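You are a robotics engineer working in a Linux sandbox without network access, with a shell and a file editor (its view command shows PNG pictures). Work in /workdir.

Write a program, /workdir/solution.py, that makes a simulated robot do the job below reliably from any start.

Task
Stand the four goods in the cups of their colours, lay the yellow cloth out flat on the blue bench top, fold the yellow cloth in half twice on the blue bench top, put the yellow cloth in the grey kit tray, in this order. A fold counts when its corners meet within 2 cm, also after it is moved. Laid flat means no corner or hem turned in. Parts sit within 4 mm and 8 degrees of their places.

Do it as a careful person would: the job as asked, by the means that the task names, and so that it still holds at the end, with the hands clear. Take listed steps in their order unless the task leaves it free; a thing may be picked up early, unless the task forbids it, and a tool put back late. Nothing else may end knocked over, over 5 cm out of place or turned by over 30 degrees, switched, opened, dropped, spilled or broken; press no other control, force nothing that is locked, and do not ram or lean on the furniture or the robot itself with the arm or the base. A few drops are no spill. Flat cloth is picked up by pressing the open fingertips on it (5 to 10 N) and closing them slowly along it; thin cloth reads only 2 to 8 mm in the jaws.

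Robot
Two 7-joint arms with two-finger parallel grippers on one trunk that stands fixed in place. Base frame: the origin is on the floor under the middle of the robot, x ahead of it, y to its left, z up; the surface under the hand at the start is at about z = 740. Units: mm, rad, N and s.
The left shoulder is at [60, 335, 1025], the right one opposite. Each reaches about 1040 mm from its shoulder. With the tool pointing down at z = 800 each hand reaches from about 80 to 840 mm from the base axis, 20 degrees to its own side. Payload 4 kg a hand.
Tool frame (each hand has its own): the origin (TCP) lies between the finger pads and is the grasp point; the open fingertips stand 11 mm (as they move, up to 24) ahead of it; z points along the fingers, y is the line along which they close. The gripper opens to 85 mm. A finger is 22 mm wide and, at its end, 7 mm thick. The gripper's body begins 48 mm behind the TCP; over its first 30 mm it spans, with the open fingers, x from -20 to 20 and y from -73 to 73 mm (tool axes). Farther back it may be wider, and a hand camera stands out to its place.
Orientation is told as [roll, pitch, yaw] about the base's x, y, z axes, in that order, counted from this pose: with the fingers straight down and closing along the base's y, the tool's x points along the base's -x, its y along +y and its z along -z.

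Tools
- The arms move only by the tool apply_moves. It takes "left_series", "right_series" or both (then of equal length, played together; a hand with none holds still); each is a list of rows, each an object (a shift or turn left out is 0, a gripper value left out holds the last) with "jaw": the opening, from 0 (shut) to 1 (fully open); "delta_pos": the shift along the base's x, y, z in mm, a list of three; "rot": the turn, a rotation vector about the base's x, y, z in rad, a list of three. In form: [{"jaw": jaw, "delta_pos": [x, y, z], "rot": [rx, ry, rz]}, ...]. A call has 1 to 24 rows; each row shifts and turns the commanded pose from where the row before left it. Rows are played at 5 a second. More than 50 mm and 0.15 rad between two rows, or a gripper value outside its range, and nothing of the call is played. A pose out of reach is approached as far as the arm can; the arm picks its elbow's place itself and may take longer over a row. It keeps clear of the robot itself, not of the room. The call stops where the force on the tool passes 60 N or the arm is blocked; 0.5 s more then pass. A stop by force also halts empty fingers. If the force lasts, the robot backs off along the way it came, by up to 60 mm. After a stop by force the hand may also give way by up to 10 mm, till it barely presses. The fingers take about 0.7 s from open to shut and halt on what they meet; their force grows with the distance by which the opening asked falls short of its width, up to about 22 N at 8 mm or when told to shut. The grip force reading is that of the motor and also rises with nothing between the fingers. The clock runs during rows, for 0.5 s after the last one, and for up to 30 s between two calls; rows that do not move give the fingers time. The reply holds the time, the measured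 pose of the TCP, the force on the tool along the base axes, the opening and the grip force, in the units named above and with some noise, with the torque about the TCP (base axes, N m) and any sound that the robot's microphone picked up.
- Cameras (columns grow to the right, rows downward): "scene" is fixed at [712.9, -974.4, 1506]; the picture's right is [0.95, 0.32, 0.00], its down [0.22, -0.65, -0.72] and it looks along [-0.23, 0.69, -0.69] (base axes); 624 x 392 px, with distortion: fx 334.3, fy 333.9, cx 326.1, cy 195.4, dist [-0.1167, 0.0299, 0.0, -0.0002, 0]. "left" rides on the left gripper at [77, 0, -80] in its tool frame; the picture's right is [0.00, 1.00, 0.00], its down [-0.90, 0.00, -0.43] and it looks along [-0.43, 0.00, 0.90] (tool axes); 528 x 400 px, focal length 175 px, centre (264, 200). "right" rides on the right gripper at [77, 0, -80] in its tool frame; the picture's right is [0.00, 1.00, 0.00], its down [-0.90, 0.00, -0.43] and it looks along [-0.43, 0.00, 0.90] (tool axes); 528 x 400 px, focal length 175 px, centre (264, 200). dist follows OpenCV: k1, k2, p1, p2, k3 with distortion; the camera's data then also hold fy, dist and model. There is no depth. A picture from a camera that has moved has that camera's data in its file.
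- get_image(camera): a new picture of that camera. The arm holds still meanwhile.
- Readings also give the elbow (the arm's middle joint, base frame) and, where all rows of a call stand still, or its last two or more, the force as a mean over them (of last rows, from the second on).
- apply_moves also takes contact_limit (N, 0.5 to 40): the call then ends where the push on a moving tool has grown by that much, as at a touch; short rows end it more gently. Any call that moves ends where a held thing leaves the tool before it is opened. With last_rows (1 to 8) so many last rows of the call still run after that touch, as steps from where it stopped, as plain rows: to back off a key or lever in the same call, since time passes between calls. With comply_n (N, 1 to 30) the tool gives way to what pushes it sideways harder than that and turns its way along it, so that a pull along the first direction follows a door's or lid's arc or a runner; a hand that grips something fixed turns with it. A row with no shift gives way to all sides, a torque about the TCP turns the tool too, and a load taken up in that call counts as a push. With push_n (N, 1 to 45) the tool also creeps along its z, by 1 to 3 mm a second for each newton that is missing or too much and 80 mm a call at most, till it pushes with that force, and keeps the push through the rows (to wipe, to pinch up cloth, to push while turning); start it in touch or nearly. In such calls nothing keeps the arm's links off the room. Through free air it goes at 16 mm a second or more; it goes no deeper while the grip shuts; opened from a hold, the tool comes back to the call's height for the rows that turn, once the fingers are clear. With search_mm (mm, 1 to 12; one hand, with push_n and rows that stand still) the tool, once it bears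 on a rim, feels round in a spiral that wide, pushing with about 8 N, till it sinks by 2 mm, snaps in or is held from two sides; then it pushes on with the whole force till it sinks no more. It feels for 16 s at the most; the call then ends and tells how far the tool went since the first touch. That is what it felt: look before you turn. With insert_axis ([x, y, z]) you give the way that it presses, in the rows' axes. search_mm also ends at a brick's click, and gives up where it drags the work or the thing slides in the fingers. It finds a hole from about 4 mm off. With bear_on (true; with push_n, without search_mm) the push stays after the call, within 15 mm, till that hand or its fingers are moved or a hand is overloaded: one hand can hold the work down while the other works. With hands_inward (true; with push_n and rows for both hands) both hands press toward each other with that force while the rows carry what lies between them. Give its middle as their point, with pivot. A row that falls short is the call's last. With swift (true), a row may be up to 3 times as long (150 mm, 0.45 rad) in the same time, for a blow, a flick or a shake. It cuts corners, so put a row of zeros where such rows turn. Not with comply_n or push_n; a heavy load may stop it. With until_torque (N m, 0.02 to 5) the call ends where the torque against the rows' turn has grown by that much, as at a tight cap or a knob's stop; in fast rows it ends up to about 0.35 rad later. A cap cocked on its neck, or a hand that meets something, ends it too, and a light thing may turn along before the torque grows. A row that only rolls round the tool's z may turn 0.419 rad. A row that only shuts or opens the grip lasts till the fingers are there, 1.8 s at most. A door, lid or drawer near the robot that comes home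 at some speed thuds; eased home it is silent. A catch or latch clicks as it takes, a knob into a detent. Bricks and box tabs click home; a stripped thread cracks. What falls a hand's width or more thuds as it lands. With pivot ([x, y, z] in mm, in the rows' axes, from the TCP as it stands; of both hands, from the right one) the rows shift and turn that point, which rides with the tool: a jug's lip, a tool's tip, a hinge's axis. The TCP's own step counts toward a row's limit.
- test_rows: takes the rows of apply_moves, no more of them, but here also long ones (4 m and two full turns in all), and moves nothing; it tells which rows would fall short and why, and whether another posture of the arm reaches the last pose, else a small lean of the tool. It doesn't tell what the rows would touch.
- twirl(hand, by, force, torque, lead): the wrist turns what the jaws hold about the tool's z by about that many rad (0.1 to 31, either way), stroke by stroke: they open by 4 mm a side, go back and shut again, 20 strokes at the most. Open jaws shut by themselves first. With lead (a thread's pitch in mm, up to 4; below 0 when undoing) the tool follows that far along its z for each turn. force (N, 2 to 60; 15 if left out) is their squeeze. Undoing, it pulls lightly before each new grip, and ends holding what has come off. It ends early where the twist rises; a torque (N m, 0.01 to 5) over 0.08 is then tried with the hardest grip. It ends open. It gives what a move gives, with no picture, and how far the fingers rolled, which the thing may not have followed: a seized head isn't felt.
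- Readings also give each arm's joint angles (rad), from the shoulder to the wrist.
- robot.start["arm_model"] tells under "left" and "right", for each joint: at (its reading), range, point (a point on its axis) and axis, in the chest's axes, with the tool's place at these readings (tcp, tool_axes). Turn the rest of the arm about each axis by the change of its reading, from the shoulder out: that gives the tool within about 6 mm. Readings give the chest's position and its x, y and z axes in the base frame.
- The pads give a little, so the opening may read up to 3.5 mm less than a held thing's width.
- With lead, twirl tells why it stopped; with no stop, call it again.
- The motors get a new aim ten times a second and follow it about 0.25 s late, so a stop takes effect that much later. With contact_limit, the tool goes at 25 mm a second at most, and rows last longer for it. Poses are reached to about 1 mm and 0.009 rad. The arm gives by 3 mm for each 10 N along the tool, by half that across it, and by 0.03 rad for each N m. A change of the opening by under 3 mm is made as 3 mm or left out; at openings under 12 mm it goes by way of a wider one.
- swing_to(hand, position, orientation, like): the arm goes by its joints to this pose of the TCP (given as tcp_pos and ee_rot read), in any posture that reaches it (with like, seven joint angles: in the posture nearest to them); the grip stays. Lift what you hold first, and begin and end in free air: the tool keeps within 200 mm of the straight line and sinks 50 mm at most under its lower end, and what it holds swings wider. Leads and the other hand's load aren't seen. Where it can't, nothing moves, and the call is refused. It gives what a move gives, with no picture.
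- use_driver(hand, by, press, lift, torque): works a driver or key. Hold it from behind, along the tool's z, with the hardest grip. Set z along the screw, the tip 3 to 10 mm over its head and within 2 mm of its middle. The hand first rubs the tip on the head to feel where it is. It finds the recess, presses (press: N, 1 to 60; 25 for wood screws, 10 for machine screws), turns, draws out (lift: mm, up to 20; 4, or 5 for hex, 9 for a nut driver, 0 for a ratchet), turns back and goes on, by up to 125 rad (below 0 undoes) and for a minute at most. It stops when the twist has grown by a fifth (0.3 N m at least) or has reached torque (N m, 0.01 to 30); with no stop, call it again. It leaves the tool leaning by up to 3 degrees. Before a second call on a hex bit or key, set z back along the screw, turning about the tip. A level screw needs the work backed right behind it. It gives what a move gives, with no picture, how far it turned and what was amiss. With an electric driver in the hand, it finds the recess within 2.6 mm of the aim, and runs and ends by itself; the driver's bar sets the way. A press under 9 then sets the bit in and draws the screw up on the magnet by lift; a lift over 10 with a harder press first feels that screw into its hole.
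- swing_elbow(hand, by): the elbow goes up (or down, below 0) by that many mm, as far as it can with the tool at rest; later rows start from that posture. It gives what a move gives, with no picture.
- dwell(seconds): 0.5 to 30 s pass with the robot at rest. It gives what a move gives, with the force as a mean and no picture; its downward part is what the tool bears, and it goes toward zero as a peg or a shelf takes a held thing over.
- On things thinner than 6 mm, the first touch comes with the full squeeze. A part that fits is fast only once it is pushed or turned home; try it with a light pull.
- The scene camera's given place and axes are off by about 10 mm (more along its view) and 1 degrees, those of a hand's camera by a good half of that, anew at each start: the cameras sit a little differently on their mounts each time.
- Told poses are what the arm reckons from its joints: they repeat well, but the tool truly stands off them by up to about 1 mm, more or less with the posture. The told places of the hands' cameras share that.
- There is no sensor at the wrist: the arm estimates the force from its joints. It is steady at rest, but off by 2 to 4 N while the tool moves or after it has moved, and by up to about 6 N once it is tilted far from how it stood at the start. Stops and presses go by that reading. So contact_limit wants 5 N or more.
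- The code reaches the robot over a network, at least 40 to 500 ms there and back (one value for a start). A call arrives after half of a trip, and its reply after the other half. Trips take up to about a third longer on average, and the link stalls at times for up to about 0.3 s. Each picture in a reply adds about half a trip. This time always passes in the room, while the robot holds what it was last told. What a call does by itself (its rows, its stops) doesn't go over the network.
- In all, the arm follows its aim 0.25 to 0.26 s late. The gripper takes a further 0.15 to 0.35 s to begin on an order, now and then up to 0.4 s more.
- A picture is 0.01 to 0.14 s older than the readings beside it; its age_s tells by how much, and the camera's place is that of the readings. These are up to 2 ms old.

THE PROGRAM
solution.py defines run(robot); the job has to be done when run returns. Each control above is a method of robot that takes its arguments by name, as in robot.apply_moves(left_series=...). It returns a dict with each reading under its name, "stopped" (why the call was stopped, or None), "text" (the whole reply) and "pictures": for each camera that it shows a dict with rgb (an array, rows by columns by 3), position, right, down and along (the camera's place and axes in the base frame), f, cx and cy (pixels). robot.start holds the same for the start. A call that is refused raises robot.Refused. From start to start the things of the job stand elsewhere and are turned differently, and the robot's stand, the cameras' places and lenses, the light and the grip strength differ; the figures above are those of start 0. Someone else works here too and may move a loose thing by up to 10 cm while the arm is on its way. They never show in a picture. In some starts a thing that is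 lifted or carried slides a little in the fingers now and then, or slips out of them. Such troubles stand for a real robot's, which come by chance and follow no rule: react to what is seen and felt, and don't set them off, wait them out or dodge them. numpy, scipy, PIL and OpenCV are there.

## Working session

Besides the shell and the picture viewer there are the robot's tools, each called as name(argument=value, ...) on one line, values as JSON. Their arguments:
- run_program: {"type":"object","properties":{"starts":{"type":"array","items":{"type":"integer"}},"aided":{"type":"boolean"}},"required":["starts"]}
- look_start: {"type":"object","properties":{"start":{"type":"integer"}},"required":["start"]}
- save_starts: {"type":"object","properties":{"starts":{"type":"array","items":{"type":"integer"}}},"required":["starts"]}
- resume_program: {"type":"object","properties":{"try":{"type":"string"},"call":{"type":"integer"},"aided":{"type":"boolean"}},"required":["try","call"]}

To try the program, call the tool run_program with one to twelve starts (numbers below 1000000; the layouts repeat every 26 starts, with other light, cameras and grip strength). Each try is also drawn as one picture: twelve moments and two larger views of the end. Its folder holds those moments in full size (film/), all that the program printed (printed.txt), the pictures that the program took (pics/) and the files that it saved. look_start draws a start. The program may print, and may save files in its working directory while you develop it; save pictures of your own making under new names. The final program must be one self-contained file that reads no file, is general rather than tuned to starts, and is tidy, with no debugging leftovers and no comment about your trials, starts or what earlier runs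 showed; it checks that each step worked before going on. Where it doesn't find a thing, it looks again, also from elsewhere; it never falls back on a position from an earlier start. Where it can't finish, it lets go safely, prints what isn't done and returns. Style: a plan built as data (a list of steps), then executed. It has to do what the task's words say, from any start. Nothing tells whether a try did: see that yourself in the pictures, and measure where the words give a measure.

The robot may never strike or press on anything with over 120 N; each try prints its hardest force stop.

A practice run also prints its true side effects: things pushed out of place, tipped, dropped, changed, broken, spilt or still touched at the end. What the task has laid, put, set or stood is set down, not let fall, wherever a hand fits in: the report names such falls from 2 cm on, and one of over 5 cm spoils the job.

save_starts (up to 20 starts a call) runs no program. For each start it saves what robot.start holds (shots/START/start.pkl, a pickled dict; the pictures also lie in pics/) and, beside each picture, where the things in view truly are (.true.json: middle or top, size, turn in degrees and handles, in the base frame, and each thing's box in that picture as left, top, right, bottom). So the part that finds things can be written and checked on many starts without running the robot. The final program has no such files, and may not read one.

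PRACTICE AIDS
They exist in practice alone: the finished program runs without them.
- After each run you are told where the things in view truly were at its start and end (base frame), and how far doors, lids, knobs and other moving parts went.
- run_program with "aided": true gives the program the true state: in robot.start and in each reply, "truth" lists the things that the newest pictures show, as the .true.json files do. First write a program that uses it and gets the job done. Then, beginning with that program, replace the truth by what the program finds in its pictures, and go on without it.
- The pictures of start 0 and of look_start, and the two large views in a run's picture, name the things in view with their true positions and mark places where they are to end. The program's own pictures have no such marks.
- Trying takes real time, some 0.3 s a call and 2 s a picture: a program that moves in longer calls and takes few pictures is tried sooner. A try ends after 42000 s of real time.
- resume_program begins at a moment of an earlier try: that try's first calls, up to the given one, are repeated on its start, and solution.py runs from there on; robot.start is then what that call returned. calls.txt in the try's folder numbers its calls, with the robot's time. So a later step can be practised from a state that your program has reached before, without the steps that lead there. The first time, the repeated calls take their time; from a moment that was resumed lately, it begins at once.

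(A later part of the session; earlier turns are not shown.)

View /workdir/view/a.png

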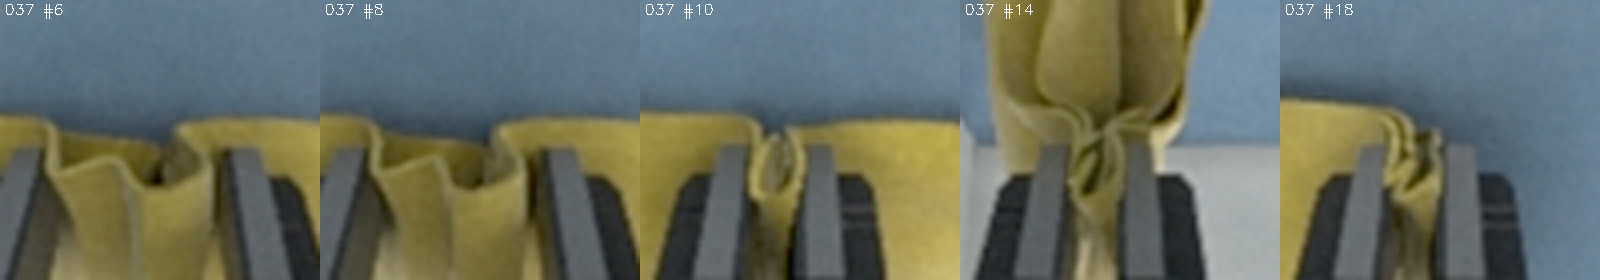

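```bash
cd /workdir && wc -l src/*.py && ls exp dev
```

```text
    65 src/10_head.py
   220 src/20_arms.py
   124 src/30_views.py
   186 src/40_scene.py
   168 src/45_goods_seen.py
   195 src/50_job.py
   103 src/60_goods.py
   166 src/62_goods_plan.py
   194 src/64_goods_move.py
   133 src/70_cloth_seen.py
   236 src/72_cloth_hands.py
   157 src/73_smooth.py
   176 src/74_spread.py
   112 src/76_fold.py
    43 src/90_plan.py
  2278 total
dev:
base0.py
build.sh
cal0.py
cal1.py
col0.py
cstat.py
e_pic.pkl
e_tcp.pkl
fix005.pkl
folds.py
hook.py
ik.pkl
ik2.py
ikdata.py
ikfit.py
lib.py
lim.py
mkstate.py
mock.py
mont.py
pics.py
pleats.py
prof0.py
res.sh
seq.py
show.py
side.py
story.py
sum.sh
summ.py
t_blunt.py
t_cal.py
t_catch.py
t_comf.py
t_fallen.py
t_flat.py
t_hang.py
t_hang2.py
t_hover.py
t_kind.py
t_loc.py
t_match.py
t_out.py
t_plan.py
t_pleat.py
t_policy.py
t_prof.py
t_sag.py
t_seat.py
t_slide.py
t_stage.py
t_stroke.py
t_tilt.py
t_tr.py
tile.py
tops.py
var.sh
vp.sh
worst.py
zoom.py

exp:
base.py
dbg.py
e1.py
f2.py
m1.py
m2.py
m3.py
m4.py
m5.py
m6.py
pic.py
r0.py
r1.py
r2.py
r3.py
r4.py
r5.py
state.py
v1.py
v2.py
v3.py
v4.py
var.py
```

```bash
cd /workdir && cat src/72_cloth_hands.py src/76_fold.py
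```

```text
# ---------------------------------------------------------------- handling the cloth

# The fingers close across the yaw, from the opening, while the hand shifts by the level vector draw.
Grip = namedtuple("Grip", "xy yaw opening draw", defaults=(np.zeros(2),))
# A straight pull that lays hanging cloth down; the heading points from the right hand to the left one.
Lay = namedtuple("Lay", "end direction heading travel")

PARKED = {"left": Pose(np.array([470.0, 360.0, 950.0]), tool(np.pi), JAW_MAX),
          "right": Pose(np.array([460.0, -450.0, 950.0]), tool(-2.6), JAW_MAX)}
RETREAT = {"left": np.array([-170.0, 10.0, 50.0]), "right": np.array([-100.0, -260.0, 30.0])}


def reaching(hand, tip, yaw, jaw=0.0, splay=np.zeros(2), level=False):
    """The pose with the fingertips at tip, leant from or toward the shoulder as far as the arm requires;
    if level, only in the way that keeps both fingertips at one height."""
    outward = unit((tip - SHOULDER[hand])[:2])
    if posture(hand, tip, FINGERS_DOWN).span < 450:
        outward = -outward
    if level:
        outward = along(yaw) * np.copysign(1.0, along(yaw) @ outward)
    poses = []
    for lean in np.arange(0.0, 0.6 if level else 1.2, 0.04):
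        rot = tool(yaw, 0.0, splay + lean * outward)
        pose = Pose(tip - rot[:, 2] * fingertip(jaw), rot, jaw)
        arm = posture(hand, pose.pos, rot)
        slack = min(714 - arm.span, arm.span - 290, 200 * (1.88 - arm.bend), 200 * (arm.bend - 0.33))
        if slack > 0:
            return pose
        poses.append((slack - 20 * lean, pose))
    return max(poses, key=lambda option: option[0])[1]


def slant(pose):
    return float(np.arccos(np.clip(-pose.rot[2, 2], -1, 1)))


def overhead(xy, distance):
    """A pose from which the left hand's camera sees what lies round xy, clear of its own fingers."""
    outward = xy - SHOULDER["left"][:2]
    xy = xy + max(380 - norm(outward), 0) * unit(outward)
    for lean in np.arange(0.0, 0.7, 0.05):
        rot = tool(np.pi, 0.0, lean * unit(outward))
        pose = Pose(at(xy, BENCH_Z) - rot @ np.array([77 - 0.1 * distance, 0, distance - 80]), rot, JAW_MAX)
        if ease("left", pose.pos, rot) > 0:
            break
    return pose


def look_at_cloth(job, label="seen"):
    """Find the whole outline of the cloth, first where it is expected and then along the bench."""
    bench, xy, outline = job.bench, job.cloth_place, None
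    places = [np.array([(bench.near + bench.far) / 2 - 60, bench.left - y]) for y in (300, 550, 750)]
    for distance in (420, 460, 500, 500, 500, 500):
        xy = np.clip(xy, [300, -200], [720, bench.left - 200])
        job.shift(with_parked({"left": overhead(xy, distance)}))
        outline, whole = trace_cloth(job.look("left"))
        if whole or not outline and not places:
            break
        xy = outline.middle if outline else places.pop(0)
    if not outline:
        raise Trouble("the cloth was not found")
    job.cloth, job.cloth_place = outline, outline.middle
    debug_tell(job, label, job.cloth)


def cloth_room(job, points):
    """How far points lie inside the part of the bench where the hands can work on the cloth."""
    cups = np.array([job.tray.cup(colour) for colour in CUPS])
    to_cups = np.linalg.norm(points[..., None, :] - cups, axis=-1).min(-1)
    return np.min([(job.bench.margins(points) - [20, 60, 12, 130]).min(-1), job.tray.distance(points) - 40, to_cups - 95], 0)


def clearance(job, poses):
    """How far the hands in these poses stay from the tray, the goods and the walls, less a margin."""
    points = job.obstacles()
    return min(min(hand_gap(pose, points[np.linalg.norm(points - pose.pos, axis=1) < 220]), job.wall_gap(pose) - 10) - 8
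               for pose in poses)


def plan_lays(job, angles, span, width, travels, signs=(1, -1), wish=None):
    """Lays with these headings that have room on the bench, those that are easiest to reach first. The function
    wish adds costs for the places where they might end."""
    bench = job.bench
    ends = np.stack(np.meshgrid(np.arange(max(bench.near, 255), bench.far, 10.0), np.arange(-200, 420, 10.0)), -1).reshape(-1, 2)
    border = np.array([(a, b) for a in np.linspace(0, 1, 6) for b in np.linspace(-0.5, 0.5, 5) if a in (0, 1) or abs(b) == 0.5])
    options = []
    for angle, sign, travel in itertools.product(angles, signs, travels):
        line, direction = along(angle), sign * across(along(angle))
        # The cloth's lower edge first touches the bench some way after the start.
        swept = ends[:, None] + (15 - border[:, :1] * (0.9 * travel + 15)) * direction + border[:, 1:] * width * line
        cost = 4 * np.maximum(-cloth_room(job, swept).min(1), 0) + 0.6 * (max(travels) - travel) + 100 * abs(angle - angles[0])
        for hand, (back, most) in itertools.product(HANDS, ((0, 690), (0.8 * travel, 760), (travel, 820))):
            tips = ends - back * direction + SIDE[hand] * span / 2 * line
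            distance = np.linalg.norm(tips - SHOULDER[hand][:2], axis=1)
            cost += (0.5 * np.maximum(distance - most, 0) + 0.03 * distance) * (1 if span else 0.3)
            cost += 0.5 * np.maximum(400 - distance, 0) + 2 * np.maximum(260 - tips[:, 0], 0)
            cost += 4 * np.maximum(138 - bench.margins(tips)[:, 1], 0)
        if wish:
            cost += wish(ends, direction)
        options.append((cost.min(), Lay(ends[cost.argmin()], direction, angle, travel)))
    return [lay for _, lay in sorted(options, key=lambda option: option[0])]


class Hold:
    """Grips for one hand or both, and the poses in which the hands carry the cloth by them."""

    def __init__(self, grips, splay=0.0):
        self.grips, self.splay, self.slack = grips, splay, 0.0
        tips = {hand: grip.xy + grip.draw for hand, grip in grips.items()}
        line = tips["left"] - tips["right"] if len(grips) == 2 else np.zeros(2)
        self.middle, self.span = np.mean(list(tips.values()), 0), norm(line)
        self.heading = np.pi / 2 + wrap(heading(line) - np.pi / 2)

    def poses(self, middle, height, angle, jaw=0.0, wider=0.0, level=False):
        return {hand: reaching(hand, at(middle + SIDE[hand] * (self.span + self.slack + wider) / 2 * along(angle), BENCH_Z + height),
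                               grip.yaw + angle - self.heading, jaw, -SIDE[hand] * self.splay * along(angle), level)
                for hand, grip in self.grips.items()}

    def open_poses(self, height):
        return {hand: reaching(hand, at(grip.xy, BENCH_Z + height), grip.yaw, grip.opening,
                               -SIDE[hand] * self.splay * along(self.heading), level=True)
                for hand, grip in self.grips.items()}

    def comfort(self, job, lay):
        """How well the arms can take these grips and make the lay with them; below 0 they cannot."""
        start = lay.end - lay.travel * lay.direction
        stages = [self.open_poses(5), self.poses((self.middle + start) / 2, 150, (self.heading + lay.heading) / 2),
                  self.poses(start, 200, lay.heading), self.poses(lay.end, 10, lay.heading)]
        comforts = [ease(hand, pose.pos, pose.rot) for poses in (stages[0], stages[-1]) for hand, pose in poses.items()]
        comforts += [2 * arm_gap(poses) for poses in stages + [self.poses(self.middle, 60, self.heading), hovering(stages[0])] if len(poses) == 2]
        comforts += [3 * clearance(job, poses.values()) for poses in (stages[0], stages[2], stages[3])]
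        comforts += [roll_room(hand, [poses[hand] for poses in stages]) for hand in self.grips]
        return min(comforts) + 0.02 * np.minimum(comforts, 150).mean()


def best_hold(job, grips, lays_for, splay=0.0):
    """Share two grips out to the hands, or give one to the left, and turn each hand the way that suits it best.
    Returns the hold, the first of its lays that the arms can make, and their comfort."""
    options = []
    for order in itertools.permutations(grips):
        hold = Hold(dict(zip(HANDS, order)), splay)
        if abs(hold.heading - np.pi / 2) > 1.9:
            continue
        turned = [Hold({hand: grip._replace(yaw=grip.yaw + flip) for hand, grip, flip in zip(HANDS, order, flips)}, splay)
                  for flips in itertools.product((0, np.pi), repeat=len(grips))]
        for lay in lays_for(hold)[:6]:
            options.append(max(((each, lay, each.comfort(job, lay)) for each in turned), key=lambda option: option[2]))
            if options[-1][2] > 0:
                break
    return max(options, key=lambda option: option[2])


def holding(job):
    return [hand for hand in HANDS if 0.7 < job.arms.opening(hand) < 18]


def hovering(poses):
    """The poses raised over the goods, with the hands a little farther apart."""
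    return {hand: pose._replace(pos=pose.pos + [0, 30 * SIDE[hand] * (len(poses) - 1), 145]) for hand, pose in poses.items()}


def with_parked(poses):
    """These poses, and for a hand that has none a place out of the other's way."""
    if arm_gap({**PARKED, **poses}) > 70:
        return {**PARKED, **poses}
    return {**{hand: pose._replace(pos=pose.pos + RETREAT[hand]) for hand, pose in PARKED.items()}, **poses}


def approach(job, poses):
    """Bring the hands from above to just over these poses, and park a hand that has none."""
    job.shift({**with_parked(poses), **hovering(poses)})
    job.go({hand: pose._replace(pos=pose.pos + 40 * UP) for hand, pose in poses.items()},
           {**{hand: pose._replace(pos=pose.pos + 11 * np.sin(slant(pose)) * UP) for hand, pose in poses.items()}, "step": 15})


def pinch(job, hold, push=7.0):
    """Press the open fingertips on the cloth and close them along it. Returns whether all grips took;
    if not, the hands let go."""
    arms, grips = job.arms, hold.grips
    approach(job, hold.open_poses(5 + (TRAY_FLOOR_Z - BENCH_Z) * (job.tray.distance(hold.middle) < 0)))
    rows = int(np.ceil(max(grip.opening for grip in grips.values()) / 13))
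    shares = np.r_[np.linspace(0, 1, rows + 1), 1, 1]
    if arms.move(*({hand: Pose(arms.pos(hand) + share * at(grip.draw, 0.0), None, (1 - share) * grip.opening)
                    for hand, grip in grips.items()} for share in shares), push_n=push):
        arms.move({**{hand: Pose(jaw=0.0) for hand in grips}, "rows": 4}, push_n=push)
    debug("pinched", [arms.opening(hand) for hand in grips], [round(arms.tip(hand)[2]) for hand in grips])
    if set(holding(job)) == set(grips):
        return True
    open_hands(job, {hand: -at(grip.draw, 0.0)[:2] for hand, grip in grips.items()}, 50.0)
    return False


def hang_and_lay(job, hold, lay, length, last_height):
    """Lift the cloth, of which this length hangs down, and pull it along the lay while lowering it, at first
    so gently that the bench draws its lower edge back."""
    def leg(back, height, step=25, **options):
        return {**hold.poses(lay.end - back * lay.direction, height, lay.heading, **options), "step": step}

    start = lay.end - lay.travel * lay.direction
    legs = [{**hold.poses(hold.middle, 50, hold.heading, wider=-hold.slack, level=True), "step": 25}]
    for share in np.linspace(0, 1, 5)[1:]:
        legs.append({**hold.poses(hold.middle + share ** 2 * (start - hold.middle), 50 + (length - 35) * min(1.5 * share, 1),
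                                  hold.heading + share * (lay.heading - hold.heading), wider=(share - 1) * hold.slack), "step": 40})
    job.go(*legs, {"rows": 4})
    debug_look(job, hold, "hanging")
    knee = 0.7 * length
    back = min(1.15 * knee, 0.62 * lay.travel)
    job.go(leg(back, knee), leg((back + 25) / 2, knee / 2 + 14), leg(25, last_height + 14, level=True), leg(0, last_height, 15, level=True))
    if set(holding(job)) != set(hold.grips):
        raise Trouble("the cloth slipped out of the fingers")


def open_hands(job, shifts, opening):
    """Open the fingers while the hands shift by their level vectors, and lift them off."""
    here = {hand: job.arms.pos(hand) for hand in shifts}
    legs = [{hand: Pose(here[hand] + share * at(shift, 0.0), None, share * opening) for hand, shift in shifts.items()}
            for share in (1 / 3, 2 / 3, 1, 1)]
    job.go(*legs, {**{hand: Pose(here[hand] + at(1.3 * shift, 70.0)) for hand, shift in shifts.items()}, "step": 24})


def free_hands(job):
    """Set down whatever cloth the hands still hold, where the bench is clear, and open them."""
    hands = holding(job)
    empty = [hand for hand in HANDS if hand not in hands]
    if empty:
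        job.arms.move({hand: Pose(jaw=45.0) for hand in empty}, {}, {hand: job.rise(hand)[hand] for hand in empty})
    if hands:
        job.arms.move({"left": Pose(), **{hand: PARKED[hand] for hand in empty}})
        hold = Hold({hand: Grip(job.arms.tip(hand)[:2], yaw_of(job.arms.rot(hand)), 0.0) for hand in hands}, 0.15)
        lay = plan_lays(job, [np.pi / 2], 200, 300, [250], [1])[0]
        height = job.arms.tip(hands[0])[2] - BENCH_Z
        if height > 70:
            job.arms.move(hold.poses(hold.middle, height, hold.heading), hold.poses(lay.end - 200 * lay.direction, height, hold.heading),
                          {**hold.poses(lay.end, 20, hold.heading), "step": 30})
        open_hands(job, {hand: np.zeros(2) for hand in hands}, 45.0)
    job.unwind()
# ---------------------------------------------------------------- folding the cloth and stowing it

def plan_fold(job, k, inset, opening, splay, lays_for, allowance=0.0):
    """The lift by the middles of side k and the opposite one, or None if the arms cannot make it. The half that comes
    to lie below has the longer way round the bend at the fingers, and gets the allowance for it."""
    hold, lay, comfort = best_hold(job, side_grips(job.cloth, k, 0.5, inset, opening), lays_for, splay)
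    debug("comfort", comfort)
    shift = -allowance / 2 * along(heading(lay.direction) + hold.heading - lay.heading)
    hold = Hold({hand: grip._replace(xy=grip.xy + shift) for hand, grip in hold.grips.items()}, splay)
    return Lift("fold", hold, lay, (CLOTH - opening) / 2) if comfort >= 0 else None


def plan_first_fold(job):
    """Turned in the air by most of a quarter turn, the cloth lies right for both hands at the next fold."""
    def handy(ends, direction):
        return sum(np.maximum(np.linalg.norm(ends - 55 * direction - SHOULDER[hand][:2], axis=1) - 690, 0)
                   for hand in HANDS)

    sides = np.roll(job.cloth.frame, -1, 0) - job.cloth.frame
    return plan_fold(job, int(abs(sides[0, 1]) > abs(sides[1, 1])), 12.0, min(VAR["w1"] + 20 * job.missed_folds, 78.0), 0.0,
                     lambda hold: plan_lays(job, [0.35], hold.span, CLOTH, [270, 240], wish=handy))


def plan_second_fold(job):
    """Only a wide grip takes both layers."""
    def by_the_tray(ends, _):
        return 0.4 * np.linalg.norm(ends - job.tray.point(CLOTH_BAY, 0) - [50, 320], axis=1)

    return plan_fold(job, int(np.argmax(job.cloth.sides[:2])), 15.0, VAR["w2"], 0.15,
                     lambda hold: plan_lays(job, [np.pi / 2], hold.span, CLOTH / 2, [250, 220], [1], by_the_tray), VAR["allow"])


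def has_size(outline, length, width):
    sides = np.sort(outline.sides)
    debug("size?", outline.spread, outline.sides, outline.corner_gaps, outline.raggedness)
    return np.abs(sides - [width, width, length, length]).max() < 25


def fold(job, lift, push, length, width):
    """Lift the cloth so that it hangs in two equal halves, lay it down like that, and check its new size."""
    if not lift:
        raise Trouble("the cloth lies out of reach")
    _, hold, lay, hanging = lift
    debug_hold(hold, lay)
    if not pinch(job, hold, push):
        job.missed_folds += 1
        raise Trouble("the fingers missed the cloth")
    hang_and_lay(job, hold, lay, hanging, 9.0)
    open_hands(job, {hand: 28 * lay.direction for hand in HANDS}, 50.0)
    job.go({hand: Pose(job.arms.pos(hand) + at(SIDE[hand] * 50 * along(lay.heading), 50.0)) for hand in HANDS})
    job.cloth_place, job.crease = lay.end - 55 * lay.direction, lay.direction
    look_at_cloth(job, "folded")
    if not has_size(job.cloth, length, width):
        raise Trouble("the fold is uneven")


def fold_once(job):
    fold(job, plan_first_fold(job), 7.0, CLOTH, CLOTH / 2)


def fold_again(job):
    fold(job, plan_second_fold(job), VAR["push"], CLOTH / 2, CLOTH / 2)


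def tow_path(start, inward, behind, bay, entry):
    """Places, heights and headings for a hand that tows cloth, of which the length behind trails, in a curve
    to the tray and over its wall."""
    controls = np.array([start, start - 110 * inward, bay - 260 * entry, bay - 130 * entry])
    shares = np.linspace(0, 1, 13)[1:, None]
    curve = np.hstack([(1 - shares) ** 3, 3 * (1 - shares) ** 2 * shares, 3 * (1 - shares) * shares ** 2, shares ** 3]) @ controls
    last = (behind - 36) / 2
    way = [(xy, min(norm(xy - start) * 1.5, 95.0)) for xy in curve]
    way += [(bay - 80 * entry, 90.0), (bay + (last - 30) * entry, 30.0), (bay + last * entry, 13.0)]
    tail, angles = start + behind * inward, [heading(-inward)]
    for xy, _ in way:
        angles.append(angles[-1] + wrap(heading(xy - tail) - angles[-1]))
        tail = xy - 0.7 * behind * along(angles[-1])
    angles[-2:] = [angles[-1] + wrap(heading(entry) - angles[-1])] * 2
    return [(at(xy, BENCH_Z + z), angle) for (xy, z), angle in zip(way, angles[1:])]


def stow_cloth(job):
    """Take the folded cloth by its crease and draw it over the tray's wall into its bay."""
    job.go({"left": PARKED["left"]})
    find_tray(job)
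    edge, inward = min((job.cloth.side_point(k) for k in range(4)), key=lambda side: side[1] @ job.crease)
    start, bay = edge + 36 * inward, job.tray.point(CLOTH_BAY, 0)
    behind = 2 * (job.cloth.middle - edge) @ inward - 36
    options = []
    for side, twist in itertools.product((-np.pi / 2, 0, np.pi / 2), (np.pi / 2, -np.pi / 2)):
        entry = along(job.tray.yaw + side)
        hold = Hold({CARRIER: Grip(edge + 8 * inward, heading(-inward) + twist, 56.0, 28 * inward)})
        path = tow_path(start, inward, behind, bay, entry)
        poses = [reaching(CARRIER, tip, angle + twist) for tip, angle in path]
        comfort = min(roll_room(CARRIER, [hold.open_poses(5)[CARRIER]] + poses), hand_gap(poses[-1], job.obstacles()) - 3, 10)
        detour = np.linalg.norm(np.diff([tip for tip, _ in path], axis=0), axis=1).sum()
        options.append((comfort - 0.1 * detour, hold, poses, entry))
    _, hold, poses, entry = max(options, key=lambda option: option[0])
    debug("comfort", [round(option[0]) for option in options], entry)
    if not pinch(job, hold, VAR["stow"]):
        raise Trouble("the fingers missed the cloth")
    legs = [{CARRIER: pose, "step": 25} for pose in poses]
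    job.go(*legs[:4]); debug_look(job, hold, "towing")
    job.go(*legs[4:]); debug_look(job, hold, "towed")
    open_hands(job, {CARRIER: 20 * entry}, 40.0)
    job.cloth, whole = trace_cloth(job.look_from(CARRIER, viewpoint(CARRIER, bay, 930.0, facing(CARRIER, bay, 0.5))), TRAY_FLOOR_Z + 5)
    debug_tell(job, "stowed", job.cloth)
    if not job.cloth or job.tray.distance(job.cloth.points).max() > 0:
        raise Trouble("the cloth is not all in the tray")
    job.cloth_place = job.cloth.middle
    if not has_size(job.cloth, CLOTH / 2, CLOTH / 2):
        raise Trouble("the folds have shifted")
```

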